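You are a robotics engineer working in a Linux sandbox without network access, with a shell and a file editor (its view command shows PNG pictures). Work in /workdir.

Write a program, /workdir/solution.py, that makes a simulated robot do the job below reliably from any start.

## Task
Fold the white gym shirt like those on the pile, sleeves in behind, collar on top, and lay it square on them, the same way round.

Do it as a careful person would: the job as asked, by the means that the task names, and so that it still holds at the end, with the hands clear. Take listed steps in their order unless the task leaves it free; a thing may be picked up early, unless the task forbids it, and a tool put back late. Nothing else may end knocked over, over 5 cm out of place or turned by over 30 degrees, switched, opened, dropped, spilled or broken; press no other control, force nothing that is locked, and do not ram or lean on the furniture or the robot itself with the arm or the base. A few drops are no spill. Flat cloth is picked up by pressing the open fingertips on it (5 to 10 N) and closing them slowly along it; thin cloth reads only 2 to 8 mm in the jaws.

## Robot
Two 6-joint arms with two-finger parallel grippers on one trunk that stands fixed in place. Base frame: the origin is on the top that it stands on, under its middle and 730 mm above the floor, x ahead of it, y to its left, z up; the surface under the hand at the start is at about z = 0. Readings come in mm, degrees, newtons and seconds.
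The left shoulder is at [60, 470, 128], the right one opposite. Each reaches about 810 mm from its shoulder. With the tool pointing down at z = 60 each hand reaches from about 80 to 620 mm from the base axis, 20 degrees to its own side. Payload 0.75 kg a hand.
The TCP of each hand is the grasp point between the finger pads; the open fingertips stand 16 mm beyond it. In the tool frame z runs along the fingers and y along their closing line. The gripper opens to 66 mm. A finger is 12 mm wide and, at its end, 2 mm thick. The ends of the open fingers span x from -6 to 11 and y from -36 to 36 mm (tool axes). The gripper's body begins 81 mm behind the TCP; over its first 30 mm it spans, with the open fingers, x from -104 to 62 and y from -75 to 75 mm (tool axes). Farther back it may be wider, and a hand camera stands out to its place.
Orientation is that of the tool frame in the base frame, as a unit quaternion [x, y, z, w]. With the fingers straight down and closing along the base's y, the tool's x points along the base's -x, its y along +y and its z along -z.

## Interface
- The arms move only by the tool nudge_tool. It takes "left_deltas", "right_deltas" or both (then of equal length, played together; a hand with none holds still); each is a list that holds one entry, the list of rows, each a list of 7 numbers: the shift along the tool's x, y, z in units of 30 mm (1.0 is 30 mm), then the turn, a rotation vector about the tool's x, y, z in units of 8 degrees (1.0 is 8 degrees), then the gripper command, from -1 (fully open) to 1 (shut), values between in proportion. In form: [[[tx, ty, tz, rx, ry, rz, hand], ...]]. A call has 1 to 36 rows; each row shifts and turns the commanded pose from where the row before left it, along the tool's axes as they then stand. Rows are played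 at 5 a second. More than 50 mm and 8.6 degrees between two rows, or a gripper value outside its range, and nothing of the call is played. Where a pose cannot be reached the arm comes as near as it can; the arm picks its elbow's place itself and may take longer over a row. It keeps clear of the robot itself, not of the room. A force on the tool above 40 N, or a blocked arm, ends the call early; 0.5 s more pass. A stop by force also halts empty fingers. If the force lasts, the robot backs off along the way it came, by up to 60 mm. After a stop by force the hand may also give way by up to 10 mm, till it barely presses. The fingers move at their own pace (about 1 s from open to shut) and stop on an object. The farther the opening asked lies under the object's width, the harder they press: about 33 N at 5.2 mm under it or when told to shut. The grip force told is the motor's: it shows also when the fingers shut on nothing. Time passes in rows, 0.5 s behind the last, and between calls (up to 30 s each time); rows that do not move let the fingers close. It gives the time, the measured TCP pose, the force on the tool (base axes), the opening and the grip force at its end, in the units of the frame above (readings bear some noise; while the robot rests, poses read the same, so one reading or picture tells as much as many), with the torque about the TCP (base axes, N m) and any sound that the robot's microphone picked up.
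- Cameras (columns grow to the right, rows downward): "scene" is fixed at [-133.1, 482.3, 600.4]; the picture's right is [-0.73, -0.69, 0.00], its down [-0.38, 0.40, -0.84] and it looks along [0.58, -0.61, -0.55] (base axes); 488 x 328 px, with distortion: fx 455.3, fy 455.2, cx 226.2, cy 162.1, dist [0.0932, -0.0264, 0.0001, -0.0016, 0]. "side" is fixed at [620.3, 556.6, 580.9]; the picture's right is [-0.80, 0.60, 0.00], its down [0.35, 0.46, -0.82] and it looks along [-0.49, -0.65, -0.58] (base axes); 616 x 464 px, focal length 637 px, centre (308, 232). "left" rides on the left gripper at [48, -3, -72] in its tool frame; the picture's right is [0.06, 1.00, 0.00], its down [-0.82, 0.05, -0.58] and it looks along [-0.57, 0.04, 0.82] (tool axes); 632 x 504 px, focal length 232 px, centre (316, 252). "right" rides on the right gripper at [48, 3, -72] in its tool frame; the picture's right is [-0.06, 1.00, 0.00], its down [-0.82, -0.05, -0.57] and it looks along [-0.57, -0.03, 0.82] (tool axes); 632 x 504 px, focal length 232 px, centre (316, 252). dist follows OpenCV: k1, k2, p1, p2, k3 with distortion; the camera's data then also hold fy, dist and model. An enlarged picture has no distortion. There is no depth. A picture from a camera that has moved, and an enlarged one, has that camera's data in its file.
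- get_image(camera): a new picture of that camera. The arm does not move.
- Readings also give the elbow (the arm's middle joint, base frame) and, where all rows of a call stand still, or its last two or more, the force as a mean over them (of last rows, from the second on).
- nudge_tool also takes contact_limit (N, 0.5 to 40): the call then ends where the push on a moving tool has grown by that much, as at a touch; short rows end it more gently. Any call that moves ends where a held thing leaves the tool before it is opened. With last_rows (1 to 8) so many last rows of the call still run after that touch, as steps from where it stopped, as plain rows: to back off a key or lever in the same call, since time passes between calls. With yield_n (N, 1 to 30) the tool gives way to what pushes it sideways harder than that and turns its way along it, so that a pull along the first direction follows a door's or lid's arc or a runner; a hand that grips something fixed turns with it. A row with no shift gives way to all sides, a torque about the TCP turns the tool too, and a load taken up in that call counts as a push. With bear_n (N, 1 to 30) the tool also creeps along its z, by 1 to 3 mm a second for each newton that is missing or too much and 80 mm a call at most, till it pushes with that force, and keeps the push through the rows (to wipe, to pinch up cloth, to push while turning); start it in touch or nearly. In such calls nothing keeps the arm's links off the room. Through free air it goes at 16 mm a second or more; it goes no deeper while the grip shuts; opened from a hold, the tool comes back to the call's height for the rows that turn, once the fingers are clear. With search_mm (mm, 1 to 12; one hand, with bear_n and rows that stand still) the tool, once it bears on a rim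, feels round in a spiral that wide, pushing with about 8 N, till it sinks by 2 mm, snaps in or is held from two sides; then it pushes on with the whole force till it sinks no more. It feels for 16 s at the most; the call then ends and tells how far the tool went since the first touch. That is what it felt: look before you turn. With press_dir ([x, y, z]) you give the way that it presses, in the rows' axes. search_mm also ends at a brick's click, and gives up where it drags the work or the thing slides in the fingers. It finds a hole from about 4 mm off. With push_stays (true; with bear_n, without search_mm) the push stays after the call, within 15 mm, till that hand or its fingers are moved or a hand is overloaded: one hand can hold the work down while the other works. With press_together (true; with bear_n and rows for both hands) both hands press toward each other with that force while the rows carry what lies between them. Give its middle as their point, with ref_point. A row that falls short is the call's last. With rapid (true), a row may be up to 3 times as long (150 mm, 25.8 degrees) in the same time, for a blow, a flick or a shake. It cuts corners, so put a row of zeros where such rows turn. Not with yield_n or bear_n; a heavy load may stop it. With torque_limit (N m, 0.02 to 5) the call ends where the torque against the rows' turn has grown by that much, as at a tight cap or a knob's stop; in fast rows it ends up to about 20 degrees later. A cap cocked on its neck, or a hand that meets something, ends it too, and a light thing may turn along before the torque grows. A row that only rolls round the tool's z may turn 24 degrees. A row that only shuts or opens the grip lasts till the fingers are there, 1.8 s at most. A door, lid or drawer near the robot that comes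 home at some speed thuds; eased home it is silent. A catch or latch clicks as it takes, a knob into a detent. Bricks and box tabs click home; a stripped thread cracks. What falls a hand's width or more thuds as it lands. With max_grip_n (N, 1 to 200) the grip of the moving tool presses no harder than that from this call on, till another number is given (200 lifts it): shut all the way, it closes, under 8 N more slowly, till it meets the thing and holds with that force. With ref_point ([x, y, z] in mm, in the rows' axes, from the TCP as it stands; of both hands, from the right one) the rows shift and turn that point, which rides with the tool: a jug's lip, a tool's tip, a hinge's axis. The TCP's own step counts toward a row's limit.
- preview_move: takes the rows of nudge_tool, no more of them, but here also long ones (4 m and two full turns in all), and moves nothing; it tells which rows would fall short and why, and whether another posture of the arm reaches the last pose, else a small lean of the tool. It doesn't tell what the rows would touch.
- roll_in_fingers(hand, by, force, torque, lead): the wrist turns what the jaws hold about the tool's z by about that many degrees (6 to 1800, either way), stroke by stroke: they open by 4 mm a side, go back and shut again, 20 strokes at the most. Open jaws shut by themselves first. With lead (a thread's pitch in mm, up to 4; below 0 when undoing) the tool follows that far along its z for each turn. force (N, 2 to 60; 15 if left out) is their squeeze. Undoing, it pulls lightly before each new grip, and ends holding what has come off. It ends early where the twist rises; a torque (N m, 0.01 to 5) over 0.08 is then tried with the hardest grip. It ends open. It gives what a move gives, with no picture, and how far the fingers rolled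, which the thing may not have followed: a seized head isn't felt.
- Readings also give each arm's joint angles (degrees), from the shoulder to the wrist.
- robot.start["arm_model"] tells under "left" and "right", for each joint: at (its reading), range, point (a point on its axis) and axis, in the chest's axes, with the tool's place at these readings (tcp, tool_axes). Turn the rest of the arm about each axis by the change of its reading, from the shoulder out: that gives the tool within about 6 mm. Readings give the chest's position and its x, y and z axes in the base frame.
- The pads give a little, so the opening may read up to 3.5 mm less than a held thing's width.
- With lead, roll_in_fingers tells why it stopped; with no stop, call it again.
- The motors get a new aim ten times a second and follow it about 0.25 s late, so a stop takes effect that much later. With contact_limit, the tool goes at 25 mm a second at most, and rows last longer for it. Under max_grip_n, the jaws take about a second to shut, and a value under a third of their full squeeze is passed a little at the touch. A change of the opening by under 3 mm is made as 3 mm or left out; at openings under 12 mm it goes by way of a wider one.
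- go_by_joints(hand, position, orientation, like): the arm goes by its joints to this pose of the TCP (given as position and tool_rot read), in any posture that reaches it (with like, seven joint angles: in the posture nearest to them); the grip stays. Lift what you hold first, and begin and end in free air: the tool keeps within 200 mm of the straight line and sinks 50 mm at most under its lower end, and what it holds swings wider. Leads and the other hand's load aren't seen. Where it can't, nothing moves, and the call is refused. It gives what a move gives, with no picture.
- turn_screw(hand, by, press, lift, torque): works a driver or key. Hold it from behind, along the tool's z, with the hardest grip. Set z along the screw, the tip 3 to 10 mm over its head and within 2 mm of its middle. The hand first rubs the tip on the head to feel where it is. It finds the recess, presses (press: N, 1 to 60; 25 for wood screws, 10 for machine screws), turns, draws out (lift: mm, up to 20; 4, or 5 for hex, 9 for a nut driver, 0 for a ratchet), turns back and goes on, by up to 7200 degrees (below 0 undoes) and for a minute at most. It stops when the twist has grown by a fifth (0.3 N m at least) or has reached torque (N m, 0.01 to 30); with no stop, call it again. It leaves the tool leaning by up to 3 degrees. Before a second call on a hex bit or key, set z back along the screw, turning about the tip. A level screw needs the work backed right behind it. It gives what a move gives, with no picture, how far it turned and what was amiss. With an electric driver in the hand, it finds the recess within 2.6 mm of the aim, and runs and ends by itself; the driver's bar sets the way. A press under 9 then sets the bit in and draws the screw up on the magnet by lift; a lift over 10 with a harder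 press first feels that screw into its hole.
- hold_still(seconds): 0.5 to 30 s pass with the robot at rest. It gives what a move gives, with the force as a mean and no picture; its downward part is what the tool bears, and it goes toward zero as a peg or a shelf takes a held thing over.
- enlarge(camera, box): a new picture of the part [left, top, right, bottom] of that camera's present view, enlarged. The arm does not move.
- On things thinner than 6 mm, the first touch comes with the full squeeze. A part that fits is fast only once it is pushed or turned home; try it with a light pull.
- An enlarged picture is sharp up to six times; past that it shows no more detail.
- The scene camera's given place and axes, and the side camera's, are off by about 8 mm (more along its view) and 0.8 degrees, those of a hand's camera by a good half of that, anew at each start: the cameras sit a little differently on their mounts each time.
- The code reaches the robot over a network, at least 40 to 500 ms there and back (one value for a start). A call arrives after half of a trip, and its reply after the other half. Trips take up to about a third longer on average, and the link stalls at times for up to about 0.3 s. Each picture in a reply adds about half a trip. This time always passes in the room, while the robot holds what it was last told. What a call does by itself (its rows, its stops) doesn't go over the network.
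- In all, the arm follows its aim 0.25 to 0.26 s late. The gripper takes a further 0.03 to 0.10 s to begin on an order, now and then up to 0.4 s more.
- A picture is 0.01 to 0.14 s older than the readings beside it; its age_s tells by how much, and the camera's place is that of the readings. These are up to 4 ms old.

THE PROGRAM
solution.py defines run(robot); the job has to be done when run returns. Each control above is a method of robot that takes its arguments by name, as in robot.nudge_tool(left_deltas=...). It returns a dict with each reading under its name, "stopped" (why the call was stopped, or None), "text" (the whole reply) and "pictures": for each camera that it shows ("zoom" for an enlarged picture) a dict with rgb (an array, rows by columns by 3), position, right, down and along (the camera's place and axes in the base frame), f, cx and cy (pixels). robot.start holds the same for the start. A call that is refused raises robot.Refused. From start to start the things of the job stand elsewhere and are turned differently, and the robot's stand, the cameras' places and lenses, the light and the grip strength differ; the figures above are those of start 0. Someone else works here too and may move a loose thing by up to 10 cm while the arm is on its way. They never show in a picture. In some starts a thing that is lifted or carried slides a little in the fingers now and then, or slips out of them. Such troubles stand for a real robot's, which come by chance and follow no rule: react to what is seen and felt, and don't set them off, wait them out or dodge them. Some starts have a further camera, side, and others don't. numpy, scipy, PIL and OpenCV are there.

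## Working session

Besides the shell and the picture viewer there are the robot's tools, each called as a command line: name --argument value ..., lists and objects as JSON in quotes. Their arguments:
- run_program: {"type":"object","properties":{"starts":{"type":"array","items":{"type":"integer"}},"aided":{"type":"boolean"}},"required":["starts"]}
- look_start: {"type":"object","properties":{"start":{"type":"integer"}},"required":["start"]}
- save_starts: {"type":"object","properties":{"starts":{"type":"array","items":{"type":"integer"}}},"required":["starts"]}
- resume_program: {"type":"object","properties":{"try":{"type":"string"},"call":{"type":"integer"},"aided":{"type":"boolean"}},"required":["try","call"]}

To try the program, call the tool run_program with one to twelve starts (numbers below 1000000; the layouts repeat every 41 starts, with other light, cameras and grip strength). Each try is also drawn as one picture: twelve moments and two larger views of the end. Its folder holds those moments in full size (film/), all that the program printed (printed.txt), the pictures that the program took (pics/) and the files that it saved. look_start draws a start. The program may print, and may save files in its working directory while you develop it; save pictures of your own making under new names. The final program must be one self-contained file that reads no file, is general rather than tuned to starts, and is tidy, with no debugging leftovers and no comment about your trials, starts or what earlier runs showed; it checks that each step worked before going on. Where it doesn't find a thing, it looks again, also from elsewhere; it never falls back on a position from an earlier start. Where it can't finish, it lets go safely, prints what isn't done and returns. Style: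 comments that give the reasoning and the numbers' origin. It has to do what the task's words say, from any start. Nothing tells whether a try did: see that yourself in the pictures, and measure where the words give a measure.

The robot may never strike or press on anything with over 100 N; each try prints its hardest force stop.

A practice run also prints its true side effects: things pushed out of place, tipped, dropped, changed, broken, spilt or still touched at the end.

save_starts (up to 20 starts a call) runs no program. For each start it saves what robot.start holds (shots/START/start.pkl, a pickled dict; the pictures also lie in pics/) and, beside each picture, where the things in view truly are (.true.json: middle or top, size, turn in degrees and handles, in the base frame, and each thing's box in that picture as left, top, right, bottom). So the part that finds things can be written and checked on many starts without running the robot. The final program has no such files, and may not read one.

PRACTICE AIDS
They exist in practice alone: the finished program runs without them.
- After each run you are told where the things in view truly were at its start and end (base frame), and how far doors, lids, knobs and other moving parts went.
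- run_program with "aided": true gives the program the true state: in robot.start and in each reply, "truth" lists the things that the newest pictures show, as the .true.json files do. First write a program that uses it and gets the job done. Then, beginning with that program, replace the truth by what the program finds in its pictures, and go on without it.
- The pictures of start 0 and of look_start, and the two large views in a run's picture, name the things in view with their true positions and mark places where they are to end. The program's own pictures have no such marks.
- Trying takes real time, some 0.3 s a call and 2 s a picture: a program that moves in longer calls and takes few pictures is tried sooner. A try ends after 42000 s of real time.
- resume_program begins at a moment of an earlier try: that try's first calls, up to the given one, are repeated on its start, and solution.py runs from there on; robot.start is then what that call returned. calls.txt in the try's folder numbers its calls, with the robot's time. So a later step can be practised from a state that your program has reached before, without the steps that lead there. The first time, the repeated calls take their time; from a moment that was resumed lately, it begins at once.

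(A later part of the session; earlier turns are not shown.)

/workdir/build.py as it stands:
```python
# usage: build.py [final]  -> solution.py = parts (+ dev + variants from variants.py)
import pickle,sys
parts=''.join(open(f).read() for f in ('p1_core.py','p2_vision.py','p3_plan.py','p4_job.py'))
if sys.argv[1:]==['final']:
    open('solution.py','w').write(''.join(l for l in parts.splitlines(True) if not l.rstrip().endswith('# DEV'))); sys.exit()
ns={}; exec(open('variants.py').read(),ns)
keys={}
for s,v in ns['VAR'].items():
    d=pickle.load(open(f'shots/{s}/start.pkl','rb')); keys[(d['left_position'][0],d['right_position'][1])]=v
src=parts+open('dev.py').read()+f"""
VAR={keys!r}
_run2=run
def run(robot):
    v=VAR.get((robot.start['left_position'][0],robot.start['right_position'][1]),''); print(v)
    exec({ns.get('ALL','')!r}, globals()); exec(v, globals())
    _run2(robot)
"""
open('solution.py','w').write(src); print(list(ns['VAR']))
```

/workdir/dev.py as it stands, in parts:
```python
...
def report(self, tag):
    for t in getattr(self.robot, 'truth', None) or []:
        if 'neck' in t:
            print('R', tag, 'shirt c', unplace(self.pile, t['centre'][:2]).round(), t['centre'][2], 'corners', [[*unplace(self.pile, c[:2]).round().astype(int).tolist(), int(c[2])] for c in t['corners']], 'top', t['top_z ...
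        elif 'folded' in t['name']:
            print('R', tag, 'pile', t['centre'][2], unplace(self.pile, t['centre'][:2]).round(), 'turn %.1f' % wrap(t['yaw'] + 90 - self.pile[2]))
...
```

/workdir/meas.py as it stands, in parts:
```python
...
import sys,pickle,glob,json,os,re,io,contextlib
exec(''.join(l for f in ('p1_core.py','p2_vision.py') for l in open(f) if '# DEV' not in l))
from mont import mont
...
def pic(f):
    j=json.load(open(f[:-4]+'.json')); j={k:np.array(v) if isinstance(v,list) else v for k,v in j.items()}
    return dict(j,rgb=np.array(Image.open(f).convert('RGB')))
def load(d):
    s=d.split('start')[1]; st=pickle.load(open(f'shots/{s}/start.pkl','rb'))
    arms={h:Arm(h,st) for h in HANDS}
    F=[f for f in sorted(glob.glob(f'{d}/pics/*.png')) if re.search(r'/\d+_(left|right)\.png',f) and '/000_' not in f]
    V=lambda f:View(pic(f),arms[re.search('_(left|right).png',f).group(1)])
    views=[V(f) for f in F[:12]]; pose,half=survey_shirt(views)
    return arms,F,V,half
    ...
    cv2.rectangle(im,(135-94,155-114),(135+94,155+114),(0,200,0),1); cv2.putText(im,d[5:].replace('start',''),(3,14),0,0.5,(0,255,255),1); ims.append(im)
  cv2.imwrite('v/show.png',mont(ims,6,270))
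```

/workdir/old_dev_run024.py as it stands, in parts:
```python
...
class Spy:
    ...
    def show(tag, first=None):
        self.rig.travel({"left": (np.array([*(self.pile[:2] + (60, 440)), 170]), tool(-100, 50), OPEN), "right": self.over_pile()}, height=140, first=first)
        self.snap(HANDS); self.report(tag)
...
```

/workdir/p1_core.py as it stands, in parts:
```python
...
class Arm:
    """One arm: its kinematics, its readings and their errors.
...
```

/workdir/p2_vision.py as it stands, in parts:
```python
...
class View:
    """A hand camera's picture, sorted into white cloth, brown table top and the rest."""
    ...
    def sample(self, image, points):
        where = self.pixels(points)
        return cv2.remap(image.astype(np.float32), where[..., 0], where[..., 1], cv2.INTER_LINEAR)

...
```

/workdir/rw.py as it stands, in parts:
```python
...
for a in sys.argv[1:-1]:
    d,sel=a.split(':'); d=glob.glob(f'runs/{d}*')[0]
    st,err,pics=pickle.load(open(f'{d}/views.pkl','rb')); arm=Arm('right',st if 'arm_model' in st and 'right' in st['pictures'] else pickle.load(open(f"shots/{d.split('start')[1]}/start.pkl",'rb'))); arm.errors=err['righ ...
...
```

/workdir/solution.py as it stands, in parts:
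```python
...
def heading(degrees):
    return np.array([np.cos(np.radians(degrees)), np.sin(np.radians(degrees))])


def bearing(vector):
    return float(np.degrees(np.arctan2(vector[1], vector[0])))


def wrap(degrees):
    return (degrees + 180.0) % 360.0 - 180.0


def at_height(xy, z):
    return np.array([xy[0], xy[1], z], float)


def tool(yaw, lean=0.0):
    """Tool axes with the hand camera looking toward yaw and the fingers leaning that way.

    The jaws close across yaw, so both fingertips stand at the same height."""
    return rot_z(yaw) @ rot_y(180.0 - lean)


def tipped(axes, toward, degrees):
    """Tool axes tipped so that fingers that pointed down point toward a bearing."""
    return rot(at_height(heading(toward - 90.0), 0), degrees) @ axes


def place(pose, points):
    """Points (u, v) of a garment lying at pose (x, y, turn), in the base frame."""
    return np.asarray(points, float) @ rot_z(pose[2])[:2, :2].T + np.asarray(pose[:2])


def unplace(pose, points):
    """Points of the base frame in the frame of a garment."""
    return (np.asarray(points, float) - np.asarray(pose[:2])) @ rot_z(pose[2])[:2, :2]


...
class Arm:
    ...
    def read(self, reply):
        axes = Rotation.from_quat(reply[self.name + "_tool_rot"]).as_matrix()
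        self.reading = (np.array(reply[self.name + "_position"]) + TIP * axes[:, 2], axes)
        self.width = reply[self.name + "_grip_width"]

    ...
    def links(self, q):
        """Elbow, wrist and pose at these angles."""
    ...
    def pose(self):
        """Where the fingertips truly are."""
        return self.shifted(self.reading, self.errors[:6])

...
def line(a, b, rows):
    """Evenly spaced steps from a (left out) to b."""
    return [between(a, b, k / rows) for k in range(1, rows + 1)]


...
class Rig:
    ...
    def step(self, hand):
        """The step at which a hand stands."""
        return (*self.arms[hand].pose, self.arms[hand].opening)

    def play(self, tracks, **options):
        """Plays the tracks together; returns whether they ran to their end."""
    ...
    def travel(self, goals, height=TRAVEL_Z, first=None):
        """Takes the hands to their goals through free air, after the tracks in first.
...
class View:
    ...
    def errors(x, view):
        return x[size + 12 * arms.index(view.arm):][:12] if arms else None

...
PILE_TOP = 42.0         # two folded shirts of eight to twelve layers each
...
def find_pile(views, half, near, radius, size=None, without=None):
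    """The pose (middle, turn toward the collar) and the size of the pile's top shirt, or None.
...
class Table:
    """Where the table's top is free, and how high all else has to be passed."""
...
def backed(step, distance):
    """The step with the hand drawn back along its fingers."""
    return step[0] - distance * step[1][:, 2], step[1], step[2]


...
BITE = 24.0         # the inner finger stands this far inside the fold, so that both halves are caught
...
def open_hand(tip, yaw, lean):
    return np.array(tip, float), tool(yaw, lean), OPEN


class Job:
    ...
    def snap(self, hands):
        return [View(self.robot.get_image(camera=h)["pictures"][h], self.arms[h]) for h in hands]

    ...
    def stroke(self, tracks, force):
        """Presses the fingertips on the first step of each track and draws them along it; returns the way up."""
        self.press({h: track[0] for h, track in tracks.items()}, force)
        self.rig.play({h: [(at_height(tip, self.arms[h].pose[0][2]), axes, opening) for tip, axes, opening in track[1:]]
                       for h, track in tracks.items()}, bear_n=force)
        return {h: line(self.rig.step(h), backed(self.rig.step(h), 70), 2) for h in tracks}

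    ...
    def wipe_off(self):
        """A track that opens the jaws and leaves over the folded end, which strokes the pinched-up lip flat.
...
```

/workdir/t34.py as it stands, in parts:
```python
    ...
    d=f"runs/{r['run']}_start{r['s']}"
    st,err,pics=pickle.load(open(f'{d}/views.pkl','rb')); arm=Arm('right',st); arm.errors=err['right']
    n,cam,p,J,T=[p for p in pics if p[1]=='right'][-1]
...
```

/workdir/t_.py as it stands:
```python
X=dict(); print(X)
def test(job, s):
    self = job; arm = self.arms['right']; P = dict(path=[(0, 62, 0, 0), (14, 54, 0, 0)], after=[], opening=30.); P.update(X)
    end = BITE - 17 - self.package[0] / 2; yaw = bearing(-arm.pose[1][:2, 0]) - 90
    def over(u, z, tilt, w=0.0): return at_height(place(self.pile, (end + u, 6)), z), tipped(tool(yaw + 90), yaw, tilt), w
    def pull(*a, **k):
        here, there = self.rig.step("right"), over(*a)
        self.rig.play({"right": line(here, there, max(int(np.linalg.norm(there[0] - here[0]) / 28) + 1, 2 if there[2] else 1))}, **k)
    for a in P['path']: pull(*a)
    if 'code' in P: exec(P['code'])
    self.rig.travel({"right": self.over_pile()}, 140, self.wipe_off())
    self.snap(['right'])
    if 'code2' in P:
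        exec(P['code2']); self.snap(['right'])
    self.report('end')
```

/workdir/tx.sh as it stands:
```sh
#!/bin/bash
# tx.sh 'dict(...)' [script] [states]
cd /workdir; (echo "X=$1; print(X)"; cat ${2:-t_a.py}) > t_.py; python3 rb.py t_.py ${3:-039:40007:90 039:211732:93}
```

```bash
cd /workdir && cat > mkstate.py <<'EOF'
# mkstate.py RUN START CALL PICNAME : state cache for rb.py from a clean run
import sys
sys.argv0=sys.argv; run,s,n,name=sys.argv[1:]
exec(open('meas.py').read().split("if __name__")[0])
d=f'runs/{run}_start{s}'; arms,F,V,half=load(d); R=[f for f in F if 'right' in f]; last=V(R[-1])
bare=[f for f in R[6:-5] if np.linalg.norm(pic(f)['position']-pic(R[-1])['position'])<45][-1]
pile,size=find_pile([V(bare)],half,arms['right'].links(last.angles)[2][0][:2],60)
table=Table([V(f) for f in F[:12]],[a.shoulder for a in arms.values()])
st=pickle.load(open(f'shots/{s}/start.pkl','rb'))
st={k:v for k,v in st.items() if k not in('truth','text')}; st['pictures']={k:{a:(b.tolist() if hasattr(b,'tolist') else b) for a,b in p.items() if a!='rgb'} for k,p in st['pictures'].items()}
J=dict(pile=pile,size=size,half=half,package=np.array([219.,190]),pose=pile.copy(),sides=[np.array([90.,90])]*2)
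for f in R[-9:]:
    v=V(f); tip,ax=arms['right'].links(v.angles+arms['right'].errors[:6])[2]; print(f[-14:],unplace(pile,tip[:2]).round(),tip[2].round(),wrap(bearing(-ax[:2,0])-90-pile[2]).__round__(1))
pickle.dump((pic(f'{d}/pics/{name}')['position'],st,{h:a.errors for h,a in arms.items()},J,table.fixed,table.top,table.far),open(f'v/st_{run}_{s}_{n}.pkl','wb'))
EOF
python3 mkstate.py 062 686650 111 133_right.png
cat > t_c.py <<'EOF'
def stereo(self, first=None):
    for du in (-45, 45):
        self.rig.travel({"right": open_hand(at_height(place(self.pile, (du, 12)), 230), self.pile[2] + 90, -5)}, 140, first); first = None
        self.snap(['right'])
    self.report('end')
def spread(self, spot, way, a, b, force=2.0, lean=0):
    """inner finger holds at spot, outer goes from a to b mm toward the bearing way"""
    axes = tool(self.pile[2] + way + (90 if wrap(way + 90) > -1 and wrap(way + 90) < 179 else -90), lean)
    track = [(at_height(place(self.pile, spot + w / 2 * heading(way)), PILE_TOP + 16), axes, w) for w in np.linspace(a, b, 5)]
    self.rig.travel({"right": backed(track[0], 45)}, height=100)
    return self.stroke({"right": track}, force)
def test(job, s):
    self = job; arm = self.arms['right']; P = dict(path=[(25, 4, 108, 3), (0, 4, 62, 0), (14, 4, 54, 0)], after=[]); P.update(X)
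    end = BITE - 17 - self.package[0] / 2; yaw = bearing(-arm.pose[1][:2, 0]) - 90
    def over(u, v, z, tilt, roll=0., w=0.0): return at_height(place(self.pile, (end + u, v)), z), tipped(tipped(tool(yaw + 90), yaw, tilt), yaw + 90, roll), w
    def pull(*a, **k):
        here, there = self.rig.step("right"), over(*a)
        self.rig.play({"right": line(here, there, max(int(np.linalg.norm(there[0] - here[0]) / 28) + 1, 2 if there[2] else 1))}, **k)
    for a in P['path']: pull(*a)
    stereo(self, self.wipe_off())
    for code in P['after']: stereo(self, eval(code))
EOF
./tx.sh 'dict(after=["spread(self,np.array((-15,-22)),-100,40,66)","spread(self,np.array((-60,5)),-90,40,66)"])' t_c.py 062:686650:111 && python3 -c "import ast;ast.parse(open('solution.py').read())"
```

```text
/120_right.png [129.  -2.] 115.0 -0.4
/123_right.png [101.  -1.] 106.0 -0.4
/125_right.png [71. -1.] 109.0 -2.7
/127_right.png [43. -0.] 108.0 -2.3
/129_right.png [10.  1.] 109.0 -2.6
/131_right.png [-16.   1.] 111.0 -2.5
/133_right.png [-44.   3.] 107.0 -3.0
/135_right.png [-78.  -0.] 104.0 -2.1
/142_right.png [-1. 11.] 286.0 -0.0
```

resume_program --try "062_start686650" --call 111 --aided true

```text
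start 686650: the program ran to its end; ended at 196 s after 28 calls; force stops 0; side effects: none; picture: runs/064_start686650/film.png
truly, at the start (base frame, mm): white gym shirt middle [342.0, 111.0, 2.0], its own corners (two of the hem, then the upper outer ends) [[170.0, -117.0, 2.0], [71.0, 201.0, 2.0], [375.0, 385.0, 3.0], [527.0, -96.0, 3.0]], the middle of its top edge [535.0, 171.0, 2.0], 100% lying open; folded gym shirt middle [322.0, -308.0, 31.0], turned -118.0 degrees; folded gym shirt middle [326.0, -315.0, 10.0], turned -120.0 degrees; peg basket middle [362.0, 520.0, 35.0], turned -90.0 degrees
truly, at the end (base frame, mm): white gym shirt middle [311.0, -308.0, 53.0], its own corners (two of the hem, then the upper outer ends) [[398.0, -336.0, 52.0], [360.0, -386.0, 51.0], [317.0, -323.0, 47.0], [316.0, -372.0, 57.0]], the middle of its top edge [406.0, -360.0, 43.0], 28% lying open; folded gym shirt middle [322.0, -308.0, 31.0], turned -118.0 degrees; folded gym shirt middle [326.0, -315.0, 10.0], turned -120.0 degrees; peg basket middle [362.0, 520.0, 35.0], turned -90.0 degrees
{'after': ['spread(self,np.array((-15,-22)),-100,40,66)', 'spread(self,np.array((-60,5)),-90,40,66)']}
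```

```bash
cd /workdir && cp final_062.py solution_keep.py; grep -E '^R end shirt|stopped|Not|Trace|Error' runs/064_start686650/log.txt; cat > hm.py <<'EOF'
# hm.py RUNDIR+RUNDIR : stereo height maps from consecutive pairs of right-hand pictures at the end of a dev run
import sys,pickle,glob
exec(''.join(open(f).read() for f in ('p1_core.py','p2_vision.py')))
def height(a,b,ra,rb,pile):
    g=np.stack(np.meshgrid(np.arange(135,-135,-1.),np.arange(115,-115,-1.),indexing='ij'),-1); xy=place(pile,g)
    def hp(r): x=r.astype(np.float32).mean(2); return cv2.GaussianBlur(x,(0,0),0.8)/cv2.GaussianBlur(x,(0,0),4)-1
    A,B=hp(ra),hp(rb); zs=np.arange(36,100,1.); best=None
    for dv in (-2,-1,0,1,2):
        C=[]
        for z in zs:
            P=np.dstack([xy,np.full(g.shape[:2],z)]); p,q=a.sample(A,P),b.sample(B,P+at_height(heading(pile[2]+90)*dv,0))
            p,q=np.clip(p,-.04,.04),np.clip(q,-.04,.04)
            G=lambda x:cv2.GaussianBlur(x,(0,0),5); C.append(G(p*q)/np.sqrt(G(p*p)*G(q*q)+1e-9))
        C=np.array(C); sc=C.max(0)[40:-40,40:-40].mean()
        if best is None or sc>best[0]: best=(sc,C)
    C=best[1]; H=ndimage.median_filter(zs[C.argmax(0)],7)
    return H,C.max(0),xy
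rows=[]
for d in sys.argv[1].split('+'):
  for d in sorted(glob.glob(f'runs/{d}*')):
    st,err,pics=pickle.load(open(f'{d}/views.pkl','rb')); arm=Arm('right',st); arm.errors=err['right']
    R=[q for q in pics if q[1]=='right']; pairs=[(p,q) for p,q in zip(R,R[1:]) if q[0]==p[0]+2 and 60<np.linalg.norm(p[2]['position']-q[2]['position'])<110 and abs(p[2]['position'][2]-q[2]['position'][2])<15 and p[2]['position'][2]>280 and unplace(p[3]['pile'],q[2]['position'][:2])[0]>unplace(p[3]['pile'],p[2]['position'][:2])[0] and np.linalg.norm(p[2]['position'][:2]-p[3]['pile'][:2])<130]
    row=[]
    for p,q in pairs:
        ra,rb=(cv2.imdecode(x[2]['rgb'],1) for x in (p,q)); a,b=View(dict(p[2],rgb=ra),arm),View(dict(q[2],rgb=rb),arm)
        H,C,xy=height(a,b,ra,rb,p[3]['pile'])
        im=b.sample(rb,np.dstack([xy,np.full(H.shape,58)])); im=np.clip(im*235./np.percentile(im,97),0,255)/255; im=(255*im**1.8).astype(np.uint8)[...,::-1].copy()
        cv2.rectangle(im,(115-94,135-114),(115+94,135+114),(0,200,0),1); cv2.putText(im,d[5:].replace('start',''),(3,14),0,0.45,(0,255,255),1)
        hm=cv2.applyColorMap(np.clip((H-45)*255/45,0,255).astype(np.uint8),cv2.COLORMAP_TURBO); hm[C<.3]//=3
        I=H[45:235,35:195]; cv2.putText(hm,'%d/%d/%d'%tuple(np.percentile(I,(10,50,98))),(3,14),0,0.5,(255,255,255),1)
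        row+= [im,hm]
    rows.append(np.hstack(row))
k=int(sys.argv[2]) if len(sys.argv)>2 else 1; W=max(r.shape[1] for r in rows); rows=[np.pad(r,((0,0),(0,W-r.shape[1]),(0,0))) for r in rows]; rows+=[rows[0]*0]*(-len(rows)%k)
cv2.imwrite('v/show.png',np.vstack([np.hstack(rows[i:i+k]) for i in range(0,len(rows),k)]))
EOF
python3 hm.py 064
```

```text
R end shirt c [-8.  1.] 53.0 corners [[-103, 101, 54], [-110, -74, 63], [95, -91, 63], [99, 95, 55]] top 76.0 neck [102.   3.] 43.0
R end shirt c [-8.  1.] 53.0 corners [[-103, 100, 55], [-110, -75, 61], [94, -94, 63], [99, 95, 54]] top 75.0 neck [101.   2.] 43.0
R end shirt c [-7.  0.] 53.0 corners [[-104, 100, 55], [-111, -76, 60], [95, -95, 63], [99, 95, 55]] top 76.0 neck [101.   2.] 43.0
```

View /workdir/v/show.png

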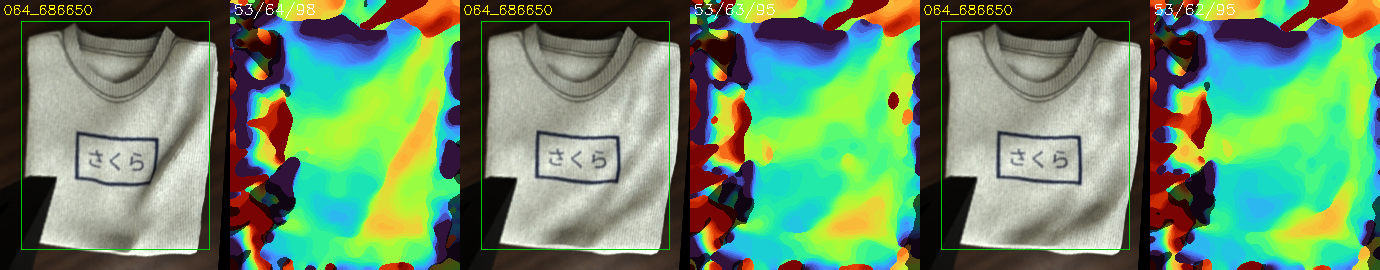

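```bash
cd /workdir && ./tx.sh 'dict(path=[(25,-4,108,3),(0,10,62,0),(14,6,54,0)],after=["spread(self,np.array((-62,-22)),-115,36,66)","spread(self,np.array((-10,-22)),-95,40,66)"])' t_c.py 062:686650:111
```

```text
(no output)
```

resume_program --try "062_start686650" --call 111 --aided true

```text
start 686650: the program ran to its end; ended at 200 s after 30 calls; force stops 0; side effects: none; picture: runs/065_start686650/film.png
truly, at the start (base frame, mm): white gym shirt middle [342.0, 111.0, 2.0], its own corners (two of the hem, then the upper outer ends) [[170.0, -117.0, 2.0], [71.0, 201.0, 2.0], [375.0, 385.0, 3.0], [527.0, -96.0, 3.0]], the middle of its top edge [535.0, 171.0, 2.0], 100% lying open; folded gym shirt middle [322.0, -308.0, 31.0], turned -118.0 degrees; folded gym shirt middle [326.0, -315.0, 10.0], turned -120.0 degrees; peg basket middle [362.0, 520.0, 35.0], turned -90.0 degrees
truly, at the end (base frame, mm): white gym shirt middle [286.0, -287.0, 65.0], its own corners (two of the hem, then the upper outer ends) [[314.0, -334.0, 51.0], [250.0, -342.0, 51.0], [280.0, -295.0, 53.0], [316.0, -352.0, 63.0]], the middle of its top edge [293.0, -357.0, 43.0], 22% lying open; folded gym shirt middle [322.0, -308.0, 31.0], turned -118.0 degrees; folded gym shirt middle [326.0, -315.0, 10.0], turned -120.0 degrees; peg basket middle [362.0, 520.0, 35.0], turned -90.0 degrees
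{'path': [(25, -4, 108, 3), (0, 10, 62, 0), (14, 6, 54, 0)], 'after': ['spread(self,np.array((-62,-22)),-115,36,66)', 'spread(self,np.array((-10,-22)),-95,40,66)']}
```

```bash
cd /workdir; ls -d runs/06[3-9]*; grep -E '^R end shirt|stopped|Not|Trace|Error' runs/065_start686650/log.txt; python3 hm.py 065
```

```text
runs/064_start686650
runs/065_start686650
R end shirt c [-8.  2.] 54.0 corners [[-101, 102, 52], [-110, -73, 63], [95, -88, 68], [101, 92, 60]] top 77.0 neck [102.   2.] 43.0
R end shirt c [-6. 19.] 113.0 corners [[-34, 139, 122], [-72, -76, 62], [7, -100, 117], [67, 18, 55]] top 241.0 neck [ -3. -47.] 43.0
R end shirt c [-39.   6.] 65.0 corners [[-107, 120, 55], [-128, -52, 68], [11, -113, 48], [67, 18, 56]] top 99.0 neck [  1. -51.] 43.0
```

View /workdir/v/show.png

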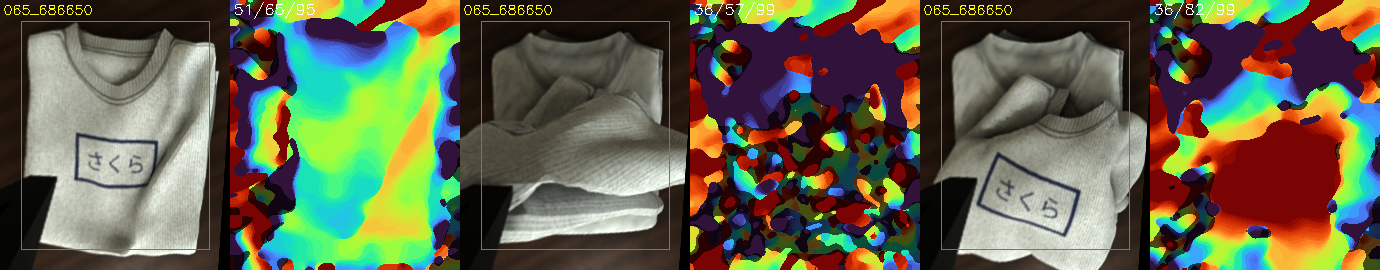

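```bash
cd /workdir && cut -c1-200 runs/065_start686650/log.txt | sed -n 1,60p; echo; grep -A1 bear_n runs/064_start686650/log.txt | cut -c1-200
```

```text
state 686650
  #1 hold_still rows=0 {'seconds': 0.5} t=153.6 (+153.6) wall=33
  #2 nudge_tool rows=2 {} t=154.6 (+1.0) wall=55
      r tip [ 247.2 -275.1  108. ] err [-0.6  1.9  0. ] rot [ 0.1 -0.3  0.2] F [ 4.6  4.8 -0.3] w 4.0
  #3 nudge_tool rows=2 {} t=155.6 (+1.0) wall=81
      r tip [ 234.  -252.3   69. ] err [1.1 0.1 7.2] rot [ 1.  -0.7  0.2] F [ 1.  -0.6  2.2] w 4.0
  #4 nudge_tool rows=1 {} t=156.4 (+0.8) wall=101
      r tip [ 239.6 -260.4   55.6] err [-3.5  2.4  1.6] rot [0.1 0.1 0.2] F [-0.3  0.4  3.3] w 3.7
  #5 preview_move rows=2 {} t=0.0 (+-156.4) wall=103
  #6 preview_move rows=2 {} t=0.0 (+-156.4) wall=107
wipe 5 0
  #7 nudge_tool rows=12 {} t=160.0 (+3.6) wall=174
      r tip [ 284.2 -278.6  225.8] err [ 0.3  0.4 -4.3] rot [-0.1  0.2 -0.1] F [-3.2 -3.4 -2.7] w 65.8
  #8 pic right [[399, -336, 51], [361, -386, 51], [318, -323, 47], [316, -372, 57]] [407.0, -360.0, 43.0] 77.0
  #9 nudge_tool rows=4 {} t=161.6 (+1.6) wall=179
      r tip [ 361.3 -323.   229.8] err [-0.9  0.3 -0.3] rot [ 0.1  0.2 -0.2] F [-4.4 -3.3 -2.6] w 65.8
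  #10 pic right [[399, -336, 51], [361, -386, 51], [318, -323, 47], [316, -372, 57]] [407.0, -360.0, 43.0] 77.0
R end shirt c [-8.  2.] 54.0 corners [[-101, 102, 52], [-110, -73, 63], [95, -88, 68], [101, 92, 60]] top 77.0 neck [102.   2.] 43.0
R end pile 31.0 [2. 5.] turn 1.5
R end pile 10.0 [9. 1.] turn -0.5
  #11 nudge_tool rows=10 {} t=164.5 (+2.9) wall=187
      r tip [ 241.8 -315.3   99.5] err [ 4.2 -4.8 -3.7] rot [-1.1  0.8 -0.2] F [4.6 3.1 0.4] w 35.9
  #12 nudge_tool rows=3 {} t=165.7 (+1.2) wall=192
      r tip [ 238.6 -309.    74.6] err [0.8 1.7 7. ] rot [ 1.1 -1.4  0.4] F [ 1.2 -0.6  3. ] w 35.9
  #13 nudge_tool rows=11 {'bear_n': 2.0} t=168.6 (+2.9) wall=199
      r tip [ 238.9 -308.2   67.5] err [ 0.2  1.  -7.2] rot [ 0.2  0.1 -0.1] F [0.2 0.  2.7] w 35.9
  #14 nudge_tool rows=11 {'bear_n': 2.0} t=171.4 (+2.8) wall=204
      r tip [ 238.9 -308.6   60.4] err [-0.1 -0.2 -7.1] rot [-0.1  0.  -0. ] F [ 0.  -0.6  2.9] w 35.9
  #15 nudge_tool rows=4 {'bear_n': 2.0} t=172.8 (+1.4) wall=232
      r tip [ 226.7 -318.8   52.2] err [ 1.2  0.7 -8.4] rot [-0.8  0.8  0.3] F [ 4.5  4.7 -1.1] w 66.0
  #16 nudge_tool rows=12 {} t=175.8 (+3.0) wall=297
      r tip [ 278.6 -284.3  232.1] err [-5.2 -5.5  2.2] rot [ 0.3 -0.3  0.1] F [-3.2 -3.7 -3.9] w 66.0
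  #17 pic right [[315, -334, 52], [251, -343, 55], [276, -285, 87], [249, -319, 105]] [287.0, -349.0, 50.0] 241.0
  #18 nudge_tool rows=4 {} t=177.5 (+1.7) wall=335
      r tip [ 360.9 -322.5  231.6] err [-1.4  0.8  1.5] rot [ 0.1  0.3 -0.3] F [-5.8 -4.2 -3.2] w 66.0
  #19 pic right [[315, -334, 52], [256, -336, 55], [300, -301, 89], [304, -352, 98]] [292.0, -351.0, 43.0] 241.0
R end shirt c [-6. 19.] 113.0 corners [[-34, 139, 122], [-72, -76, 62], [7, -100, 117], [67, 18, 55]] top 241.0 neck [ -3. -47.] 43.0
R end pile 31.0 [2. 5.] turn 1.5
R end pile 10.0 [9. 1.] turn -0.5
  #20 nudge_tool rows=13 {} t=180.9 (+3.4) wall=408
      r tip [ 290.3 -341.2   97.5] err [ 3.9  1.2 -5.6] rot [-0.6  0.7 -0.2] F [ 5.   3.4 -0.5] w 40.0
  #21 nudge_tool rows=3 {} t=182.1 (+1.2) wall=437
      r tip [ 290.2 -340.4   76.6] err [3.8 1.9 8.9] rot [ 1.  -1.6  0.4] F [0.3 0.8 2.9] w 40.0
  #22 nudge_tool rows=11 {'bear_n': 2.0} t=184.9 (+2.8) wall=508
      r tip [ 290.1 -340.6   73.7] err [-0.1 -0.1 -2.9] rot [ 0.   0.  -0.1] F [-0.8 -0.5  3.4] w 40.0
  #23 nudge_tool rows=11 {'bear_n': 2.0} t=187.7 (+2.8) wall=582
      r tip [ 291.1 -340.5   71.2] err [ 0.9  0.2 -2.5] rot [ 0.  0. -0.] F [ 0.1 -0.7  4. ] w 39.8
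  #24 nudge_tool rows=11 {'bear_n': 2.0} t=190.5 (+2.8) wall=633
      r tip [ 290.7 -340.5   70.2] err [-0.4  0.  -1. ] rot [-0. -0.  0.] F [-0.1  0.2  4.7] w 40.0
  #25 nudge_tool rows=11 {'bear_n': 2.0} t=193.3 (+2.8) wall=692
      r tip [ 291.  -340.7   68.9] err [ 0.3 -0.2 -1.3] rot [ 0. -0.  0.] F [-0.2  0.5  4.7] w 39.8
  #26 nudge_tool rows=4 {'bear_n': 2.0} t=194.8 (+1.5) wall=740
      r tip [ 280.4 -351.    63.7] err [ 1.4  2.1 -5.3] rot [-0.2  0.6 -0.3] F [4.7 4.3 4.5] w 63.4
  #27 nudge_tool rows=15 {} t=198.4 (+3.6) wall=826
      r tip [ 278.3 -282.6  228.8] err [-5.4 -3.7 -1.2] rot [-0.3 -0.   0.4] F [-3.1 -3.9 -3. ] w 66.0
  #28 pic right [[314, -334, 51], [250, -342, 51], [280, -295, 53], [316, -352, 63]] [293.0, -357.0, 43.0] 99.0
  #29 nudge_tool rows=4 {} t=200.0 (+1.6) wall=851
      r tip [ 359.8 -322.9  230.1] err [-2.4  0.3  0.1] rot [ 0.5 -0.1  0.1] F [-4.9 -3.6 -4.2] w 66.0
  #30 pic right [[314, -334, 51], [250, -342, 51], [280, -295, 53], [316, -352, 63]] [293.0, -357.0, 43.0] 99.0
R end shirt c [-39.   6.] 65.0 corners [[-107, 120, 55], [-128, -52, 68], [11, -113, 48], [67, 18, 56]] top 99.0 neck [  1. -51.] 43.0

  #13 nudge_tool rows=11 {'bear_n': 2.0} t=168.9 (+2.8) wall=309
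      r tip [ 282.3 -339.2   67.3] err [ 0.8  0.9 -8.3] rot [ 0.1 -0.1  0.1] F [0.1 0.2 2.7] w 40.5
  #14 nudge_tool rows=11 {'bear_n': 2.0} t=171.7 (+2.8) wall=369
      r tip [ 282.3 -339.3   60.4] err [-0.  0. -7.] rot [0.  0.1 0.1] F [-0.4  0.   2.6] w 40.5
  #15 nudge_tool rows=4 {'bear_n': 2.0} t=173.1 (+1.4) wall=403
      r tip [ 272.9 -348.1   53.4] err [ 0.6  0.9 -7.1] rot [-0.7  0.7  0.2] F [ 4.7  4.  -0.9] w 65.8
--
  #22 nudge_tool rows=11 {'bear_n': 2.0} t=185.6 (+2.8) wall=446
      r tip [ 259.6 -294.    69. ] err [ 0.1  0.5 -7.9] rot [ 0. -0. -0.] F [0.  1.2 2.8] w 40.5
  #23 nudge_tool rows=11 {'bear_n': 2.0} t=188.4 (+2.8) wall=469
      r tip [ 260.  -293.9   60.4] err [ 0.3  0.2 -8.6] rot [0.1 0.1 0.1] F [-0.1  0.3  2.5] w 40.5
  #24 nudge_tool rows=4 {'bear_n': 2.0} t=189.8 (+1.4) wall=492
      r tip [ 250.8 -305.5   53.6] err [-0.4  1.1 -7. ] rot [-0.6  0.8 -0.4] F [ 4.1  4.6 -0.7] w 65.8
```

View /workdir/runs/065_start686650/film.png

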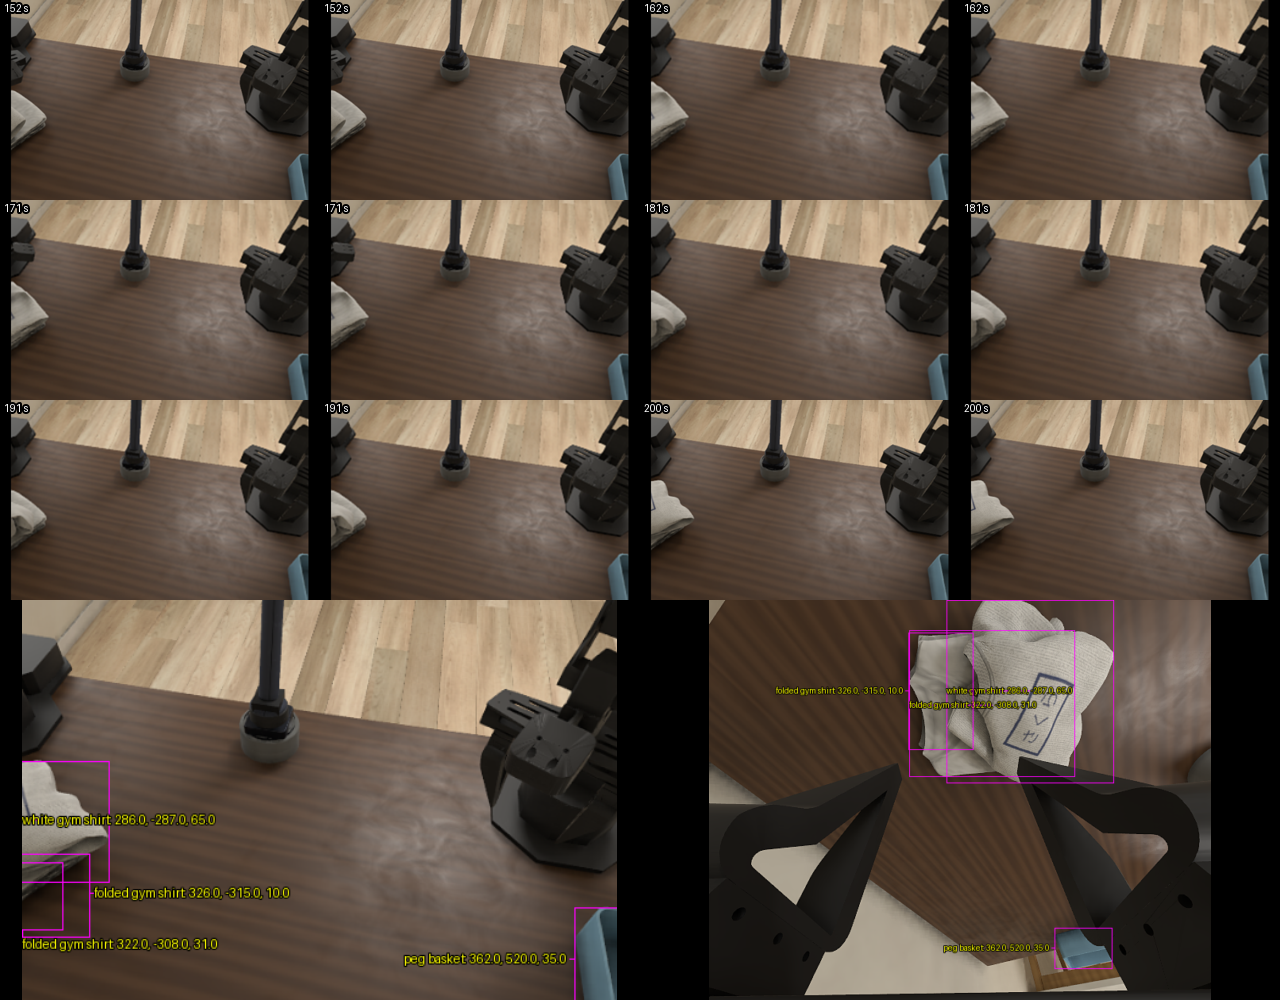

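```bash
cd /workdir; python3 build.py final && cmp solution.py final_062.py && echo same; python3 - <<'EOF'
import random
random.seed(66)
for L in ((0,3,5,6,7,9,11,12,14,15,17,18),(19,20,21,22,24,25,26,27,28,30,32,34),(35,37,38,39,32,34,20,12,1,17,21)):
    print([41*random.randrange(100,24000)+l for l in L])
EOF
```

```text
same
[99220, 423246, 587945, 334935, 602871, 399144, 348142, 757036, 131993, 669012, 251593, 633591]
[706162, 175992, 966104, 97479, 963975, 492312, 982386, 228766, 551437, 982390, 951109, 619339]
[862224, 682482, 45753, 713931, 154971, 520119, 186406, 501688, 36122, 16827, 957945]
```

run_program --starts '[99220,423246,587945,334935,602871,399144,348142,757036,131993,669012,251593,633591]'

```text
start 99220: the program ran to its end; ended at 155 s after 119 calls; force stops 0; side effects: none; picture: runs/066_start99220/film.png
truly, at the start (base frame, mm): white gym shirt middle [366.0, 122.0, 2.0], its own corners (two of the hem, then the upper outer ends) [[137.0, -47.0, 2.0], [133.0, 286.0, 2.0], [478.0, 376.0, 3.0], [484.0, -129.0, 3.0]], the middle of its top edge [569.0, 125.0, 2.0], 100% lying open; folded gym shirt middle [324.0, -340.0, 31.0], turned -93.0 degrees; folded gym shirt middle [334.0, -351.0, 10.0], turned -95.0 degrees; peg basket middle [362.0, 520.0, 35.0], turned -90.0 degrees
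truly, at the end (base frame, mm): white gym shirt middle [314.0, -340.0, 53.0], its own corners (two of the hem, then the upper outer ends) [[396.0, -321.0, 51.0], [392.0, -373.0, 50.0], [325.0, -346.0, 47.0], [348.0, -390.0, 55.0]], the middle of its top edge [427.0, -345.0, 43.0], 27% lying open; folded gym shirt middle [324.0, -340.0, 31.0], turned -93.0 degrees; folded gym shirt middle [334.0, -351.0, 10.0], turned -95.0 degrees; peg basket middle [362.0, 520.0, 35.0], turned -90.0 degrees
The shirt lies folded on the pile.

start 423246: the program ran to its end; ended at 168 s after 119 calls; force stops 0; side effects: none; picture: runs/066_start423246/film.png
truly, at the start (base frame, mm): white gym shirt middle [386.0, 15.0, 2.0], its own corners (two of the hem, then the upper outer ends) [[177.0, -179.0, 2.0], [136.0, 151.0, 2.0], [469.0, 279.0, 3.0], [531.0, -221.0, 3.0]], the middle of its top edge [587.0, 40.0, 2.0], 100% lying open; peg basket middle [312.0, 470.0, 35.0], turned -90.0 degrees; folded gym shirt middle [328.0, -445.0, 31.0], turned -98.0 degrees; folded gym shirt middle [337.0, -460.0, 10.0], turned -100.0 degrees
truly, at the end (base frame, mm): white gym shirt middle [323.0, -444.0, 54.0], its own corners (two of the hem, then the upper outer ends) [[408.0, -412.0, 51.0], [394.0, -500.0, 51.0], [333.0, -462.0, 46.0], [360.0, -480.0, 60.0]], the middle of its top edge [437.0, -465.0, 43.0], 29% lying open; peg basket middle [312.0, 470.0, 35.0], turned -90.0 degrees; folded gym shirt middle [328.0, -445.0, 31.0], turned -98.0 degrees; folded gym shirt middle [337.0, -460.0, 10.0], turned -100.0 degrees
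The shirt lies folded on the pile.

start 587945: the program ran to its end; ended at 204 s after 119 calls; force stops 0; side effects: none; picture: runs/066_start587945/film.png
truly, at the start (base frame, mm): white gym shirt middle [437.0, 92.0, 2.0], its own corners (two of the hem, then the upper outer ends) [[200.0, -67.0, 2.0], [212.0, 266.0, 2.0], [561.0, 340.0, 3.0], [543.0, -164.0, 3.0]], the middle of its top edge [640.0, 85.0, 2.0], 100% lying open; folded gym shirt middle [331.0, -371.0, 31.0], turned -96.0 degrees; folded gym shirt middle [340.0, -385.0, 10.0], turned -98.0 degrees; peg basket middle [362.0, 470.0, 35.0], turned -90.0 degrees
truly, at the end (base frame, mm): white gym shirt middle [326.0, -369.0, 54.0], its own corners (two of the hem, then the upper outer ends) [[408.0, -339.0, 51.0], [401.0, -406.0, 49.0], [380.0, -321.0, 51.0], [358.0, -429.0, 57.0]], the middle of its top edge [439.0, -385.0, 43.0], 27% lying open; peg basket middle [362.0, 470.0, 35.0], turned -90.0 degrees; folded gym shirt middle [330.0, -371.0, 31.0], turned -96.0 degrees; folded gym shirt middle [340.0, -385.0, 10.0], turned -98.0 degrees
The shirt lies folded on the pile.

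start 334935: the program ran to its end; ended at 199 s after 127 calls; force stops 0; side effects: none; picture: runs/066_start334935/film.png
truly, at the start (base frame, mm): white gym shirt middle [371.0, 56.0, 2.0], its own corners (two of the hem, then the upper outer ends) [[94.0, -13.0, 2.0], [217.0, 296.0, 2.0], [571.0, 248.0, 3.0], [384.0, -221.0, 3.0]], the middle of its top edge [559.0, -19.0, 2.0], 100% lying open; folded gym shirt middle [395.0, -409.0, 31.0], turned -76.0 degrees; peg basket middle [312.0, 470.0, 35.0], turned -90.0 degrees; folded gym shirt middle [408.0, -407.0, 10.0], turned -78.0 degrees
truly, at the end (base frame, mm): white gym shirt middle [369.0, -412.0, 53.0], its own corners (two of the hem, then the upper outer ends) [[441.0, -344.0, 51.0], [457.0, -413.0, 50.0], [394.0, -350.0, 51.0], [428.0, -442.0, 55.0]], the middle of its top edge [481.0, -383.0, 43.0], 28% lying open; peg basket middle [312.0, 470.0, 35.0], turned -90.0 degrees; folded gym shirt middle [379.0, -413.0, 31.0], turned -74.0 degrees; folded gym shirt middle [392.0, -412.0, 10.0], turned -77.0 degrees
The shirt lies folded on the pile.

start 602871: the program ran to its end; ended at 165 s after 119 calls; force stops 0; side effects: none; picture: runs/066_start602871/film.png
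truly, at the start (base frame, mm): white gym shirt middle [379.0, 98.0, 2.0], its own corners (two of the hem, then the upper outer ends) [[151.0, -72.0, 2.0], [145.0, 260.0, 2.0], [490.0, 352.0, 3.0], [498.0, -152.0, 3.0]], the middle of its top edge [582.0, 102.0, 2.0], 100% lying open; folded gym shirt middle [291.0, -322.0, 31.0], turned -115.0 degrees; peg basket middle [362.0, 520.0, 35.0], turned -90.0 degrees; folded gym shirt middle [295.0, -328.0, 10.0], turned -118.0 degrees
truly, at the end (base frame, mm): white gym shirt middle [288.0, -318.0, 54.0], its own corners (two of the hem, then the upper outer ends) [[369.0, -338.0, 51.0], [339.0, -379.0, 52.0], [355.0, -290.0, 52.0], [300.0, -387.0, 58.0]], the middle of its top edge [395.0, -372.0, 41.0], 28% lying open; folded gym shirt middle [291.0, -322.0, 31.0], turned -115.0 degrees; folded gym shirt middle [295.0, -328.0, 10.0], turned -118.0 degrees; peg basket middle [362.0, 520.0, 35.0], turned -90.0 degrees
The shirt lies folded on the pile.

start 399144: the program ran to its end; ended at 178 s after 119 calls; force stops 0; side effects: none; picture: runs/066_start399144/film.png
truly, at the start (base frame, mm): white gym shirt middle [399.0, 128.0, 2.0], its own corners (two of the hem, then the upper outer ends) [[141.0, 7.0, 2.0], [202.0, 334.0, 2.0], [558.0, 355.0, 3.0], [465.0, -141.0, 3.0]], the middle of its top edge [598.0, 91.0, 2.0], 100% lying open; folded gym shirt middle [370.0, -293.0, 31.0], turned -96.0 degrees; folded gym shirt middle [379.0, -307.0, 10.0], turned -99.0 degrees; peg basket middle [312.0, 570.0, 35.0], turned -90.0 degrees
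truly, at the end (base frame, mm): white gym shirt middle [363.0, -287.0, 54.0], its own corners (two of the hem, then the upper outer ends) [[454.0, -262.0, 51.0], [447.0, -313.0, 51.0], [415.0, -235.0, 51.0], [395.0, -344.0, 61.0]], the middle of its top edge [470.0, -312.0, 43.0], 26% lying open; folded gym shirt middle [370.0, -293.0, 31.0], turned -96.0 degrees; folded gym shirt middle [379.0, -307.0, 10.0], turned -99.0 degrees; peg basket middle [312.0, 570.0, 35.0], turned -90.0 degrees
The shirt lies folded on the pile.

start 348142: the program ran to its end; ended at 205 s after 124 calls; force stops 0; side effects: none; picture: runs/066_start348142/film.png
truly, at the start (base frame, mm): white gym shirt middle [416.0, 111.0, 2.0], its own corners (two of the hem, then the upper outer ends) [[136.0, 55.0, 2.0], [273.0, 359.0, 2.0], [624.0, 294.0, 3.0], [416.0, -166.0, 3.0]], the middle of its top edge [600.0, 28.0, 2.0], 100% lying open; folded gym shirt middle [178.0, -245.0, 31.0], turned -94.0 degrees; folded gym shirt middle [188.0, -257.0, 10.0], turned -97.0 degrees; peg basket middle [362.0, 520.0, 35.0], turned -90.0 degrees
truly, at the end (base frame, mm): white gym shirt middle [163.0, -241.0, 53.0], its own corners (two of the hem, then the upper outer ends) [[266.0, -229.0, 51.0], [259.0, -295.0, 52.0], [138.0, -227.0, 46.0], [196.0, -286.0, 54.0]], the middle of its top edge [274.0, -246.0, 49.0], 27% lying open; folded gym shirt middle [178.0, -245.0, 31.0], turned -94.0 degrees; peg basket middle [362.0, 520.0, 35.0], turned -90.0 degrees; folded gym shirt middle [188.0, -257.0, 10.0], turned -97.0 degrees
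The shirt lies folded on the pile.

start 757036: the program ran to its end; ended at 168 s after 119 calls; force stops 0; side effects: none; picture: runs/066_start757036/film.png
truly, at the start (base frame, mm): white gym shirt middle [365.0, 170.0, 2.0], its own corners (two of the hem, then the upper outer ends) [[207.0, -67.0, 2.0], [89.0, 245.0, 2.0], [383.0, 447.0, 3.0], [561.0, -26.0, 3.0]], the middle of its top edge [555.0, 242.0, 2.0], 100% lying open; folded gym shirt middle [259.0, -235.0, 31.0], turned -82.0 degrees; folded gym shirt middle [273.0, -236.0, 10.0], turned -84.0 degrees; peg basket middle [312.0, 570.0, 35.0], turned -90.0 degrees
truly, at the end (base frame, mm): white gym shirt middle [255.0, -238.0, 55.0], its own corners (two of the hem, then the upper outer ends) [[328.0, -196.0, 50.0], [332.0, -273.0, 51.0], [258.0, -277.0, 59.0], [307.0, -279.0, 65.0]], the middle of its top edge [371.0, -227.0, 43.0], 28% lying open; folded gym shirt middle [259.0, -235.0, 31.0], turned -82.0 degrees; folded gym shirt middle [273.0, -236.0, 10.0], turned -84.0 degrees; peg basket middle [312.0, 570.0, 35.0], turned -90.0 degrees
The shirt lies folded on the pile.

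start 131993: the program ran to its end; ended at 169 s after 119 calls; force stops 0; side effects: none; picture: runs/066_start131993/film.png
truly, at the start (base frame, mm): white gym shirt middle [347.0, 102.0, 2.0], its own corners (two of the hem, then the upper outer ends) [[95.0, -31.0, 2.0], [140.0, 299.0, 2.0], [495.0, 337.0, 3.0], [426.0, -163.0, 3.0]], the middle of its top edge [548.0, 75.0, 2.0], 100% lying open; folded gym shirt middle [246.0, -242.0, 31.0], turned -67.0 degrees; folded gym shirt middle [259.0, -245.0, 10.0], turned -70.0 degrees; peg basket middle [362.0, 520.0, 35.0], turned -90.0 degrees
truly, at the end (base frame, mm): white gym shirt middle [241.0, -244.0, 54.0], its own corners (two of the hem, then the upper outer ends) [[304.0, -180.0, 51.0], [324.0, -243.0, 50.0], [271.0, -186.0, 50.0], [298.0, -282.0, 56.0]], the middle of its top edge [346.0, -197.0, 43.0], 28% lying open; folded gym shirt middle [246.0, -242.0, 31.0], turned -67.0 degrees; folded gym shirt middle [259.0, -245.0, 10.0], turned -70.0 degrees; peg basket middle [362.0, 520.0, 35.0], turned -90.0 degrees
The shirt lies folded on the pile.

start 669012: the program ran to its end; ended at 177 s after 119 calls; force stops 0; side effects: none; picture: runs/066_start669012/film.png
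truly, at the start (base frame, mm): white gym shirt middle [319.0, 147.0, 2.0], its own corners (two of the hem, then the upper outer ends) [[70.0, 9.0, 2.0], [108.0, 339.0, 2.0], [462.0, 385.0, 3.0], [404.0, -117.0, 3.0]], the middle of its top edge [521.0, 124.0, 2.0], 100% lying open; peg basket middle [312.0, 520.0, 35.0], turned -90.0 degrees; folded gym shirt middle [331.0, -289.0, 31.0], turned -74.0 degrees; folded gym shirt middle [345.0, -288.0, 10.0], turned -77.0 degrees
truly, at the end (base frame, mm): white gym shirt middle [312.0, -291.0, 53.0], its own corners (two of the hem, then the upper outer ends) [[374.0, -242.0, 50.0], [388.0, -294.0, 50.0], [346.0, -227.0, 51.0], [367.0, -328.0, 56.0]], the middle of its top edge [427.0, -253.0, 43.0], 29% lying open; folded gym shirt middle [331.0, -289.0, 31.0], turned -74.0 degrees; peg basket middle [312.0, 520.0, 35.0], turned -90.0 degrees; folded gym shirt middle [345.0, -288.0, 10.0], turned -77.0 degrees
The shirt lies folded on the pile.

start 251593: the program ran to its end; ended at 171 s after 119 calls; force stops 0; side effects: none; picture: runs/066_start251593/film.png
truly, at the start (base frame, mm): white gym shirt middle [290.0, 126.0, 2.0], its own corners (two of the hem, then the upper outer ends) [[83.0, -70.0, 2.0], [38.0, 260.0, 2.0], [370.0, 391.0, 3.0], [437.0, -109.0, 3.0]], the middle of its top edge [491.0, 153.0, 2.0], 100% lying open; folded gym shirt middle [139.0, -260.0, 31.0], turned -98.0 degrees; folded gym shirt middle [148.0, -276.0, 10.0], turned -101.0 degrees; peg basket middle [312.0, 570.0, 35.0], turned -90.0 degrees
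truly, at the end (base frame, mm): white gym shirt middle [125.0, -254.0, 53.0], its own corners (two of the hem, then the upper outer ends) [[218.0, -223.0, 50.0], [199.0, -298.0, 51.0], [153.0, -212.0, 51.0], [153.0, -291.0, 54.0]], the middle of its top edge [236.0, -289.0, 43.0], 29% lying open; folded gym shirt middle [139.0, -260.0, 31.0], turned -98.0 degrees; folded gym shirt middle [148.0, -276.0, 10.0], turned -101.0 degrees; peg basket middle [312.0, 570.0, 35.0], turned -90.0 degrees
The shirt lies folded on the pile.

start 633591: the program ran to its end; ended at 168 s after 119 calls; force stops 0; side effects: none; picture: runs/066_start633591/film.png
truly, at the start (base frame, mm): white gym shirt middle [374.0, 39.0, 2.0], its own corners (two of the hem, then the upper outer ends) [[105.0, -56.0, 2.0], [198.0, 264.0, 2.0], [555.0, 250.0, 3.0], [414.0, -235.0, 3.0]], the middle of its top edge [569.0, -17.0, 2.0], 100% lying open; folded gym shirt middle [363.0, -354.0, 31.0], turned -86.0 degrees; folded gym shirt middle [376.0, -359.0, 10.0], turned -89.0 degrees; peg basket middle [312.0, 470.0, 35.0], turned -90.0 degrees
truly, at the end (base frame, mm): white gym shirt middle [351.0, -358.0, 54.0], its own corners (two of the hem, then the upper outer ends) [[430.0, -330.0, 51.0], [435.0, -377.0, 52.0], [363.0, -370.0, 47.0], [387.0, -404.0, 60.0]], the middle of its top edge [462.0, -358.0, 43.0], 26% lying open; peg basket middle [312.0, 470.0, 35.0], turned -90.0 degrees; folded gym shirt middle [363.0, -354.0, 31.0], turned -86.0 degrees; folded gym shirt middle [376.0, -359.0, 10.0], turned -89.0 degrees
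The shirt lies folded on the pile.
```

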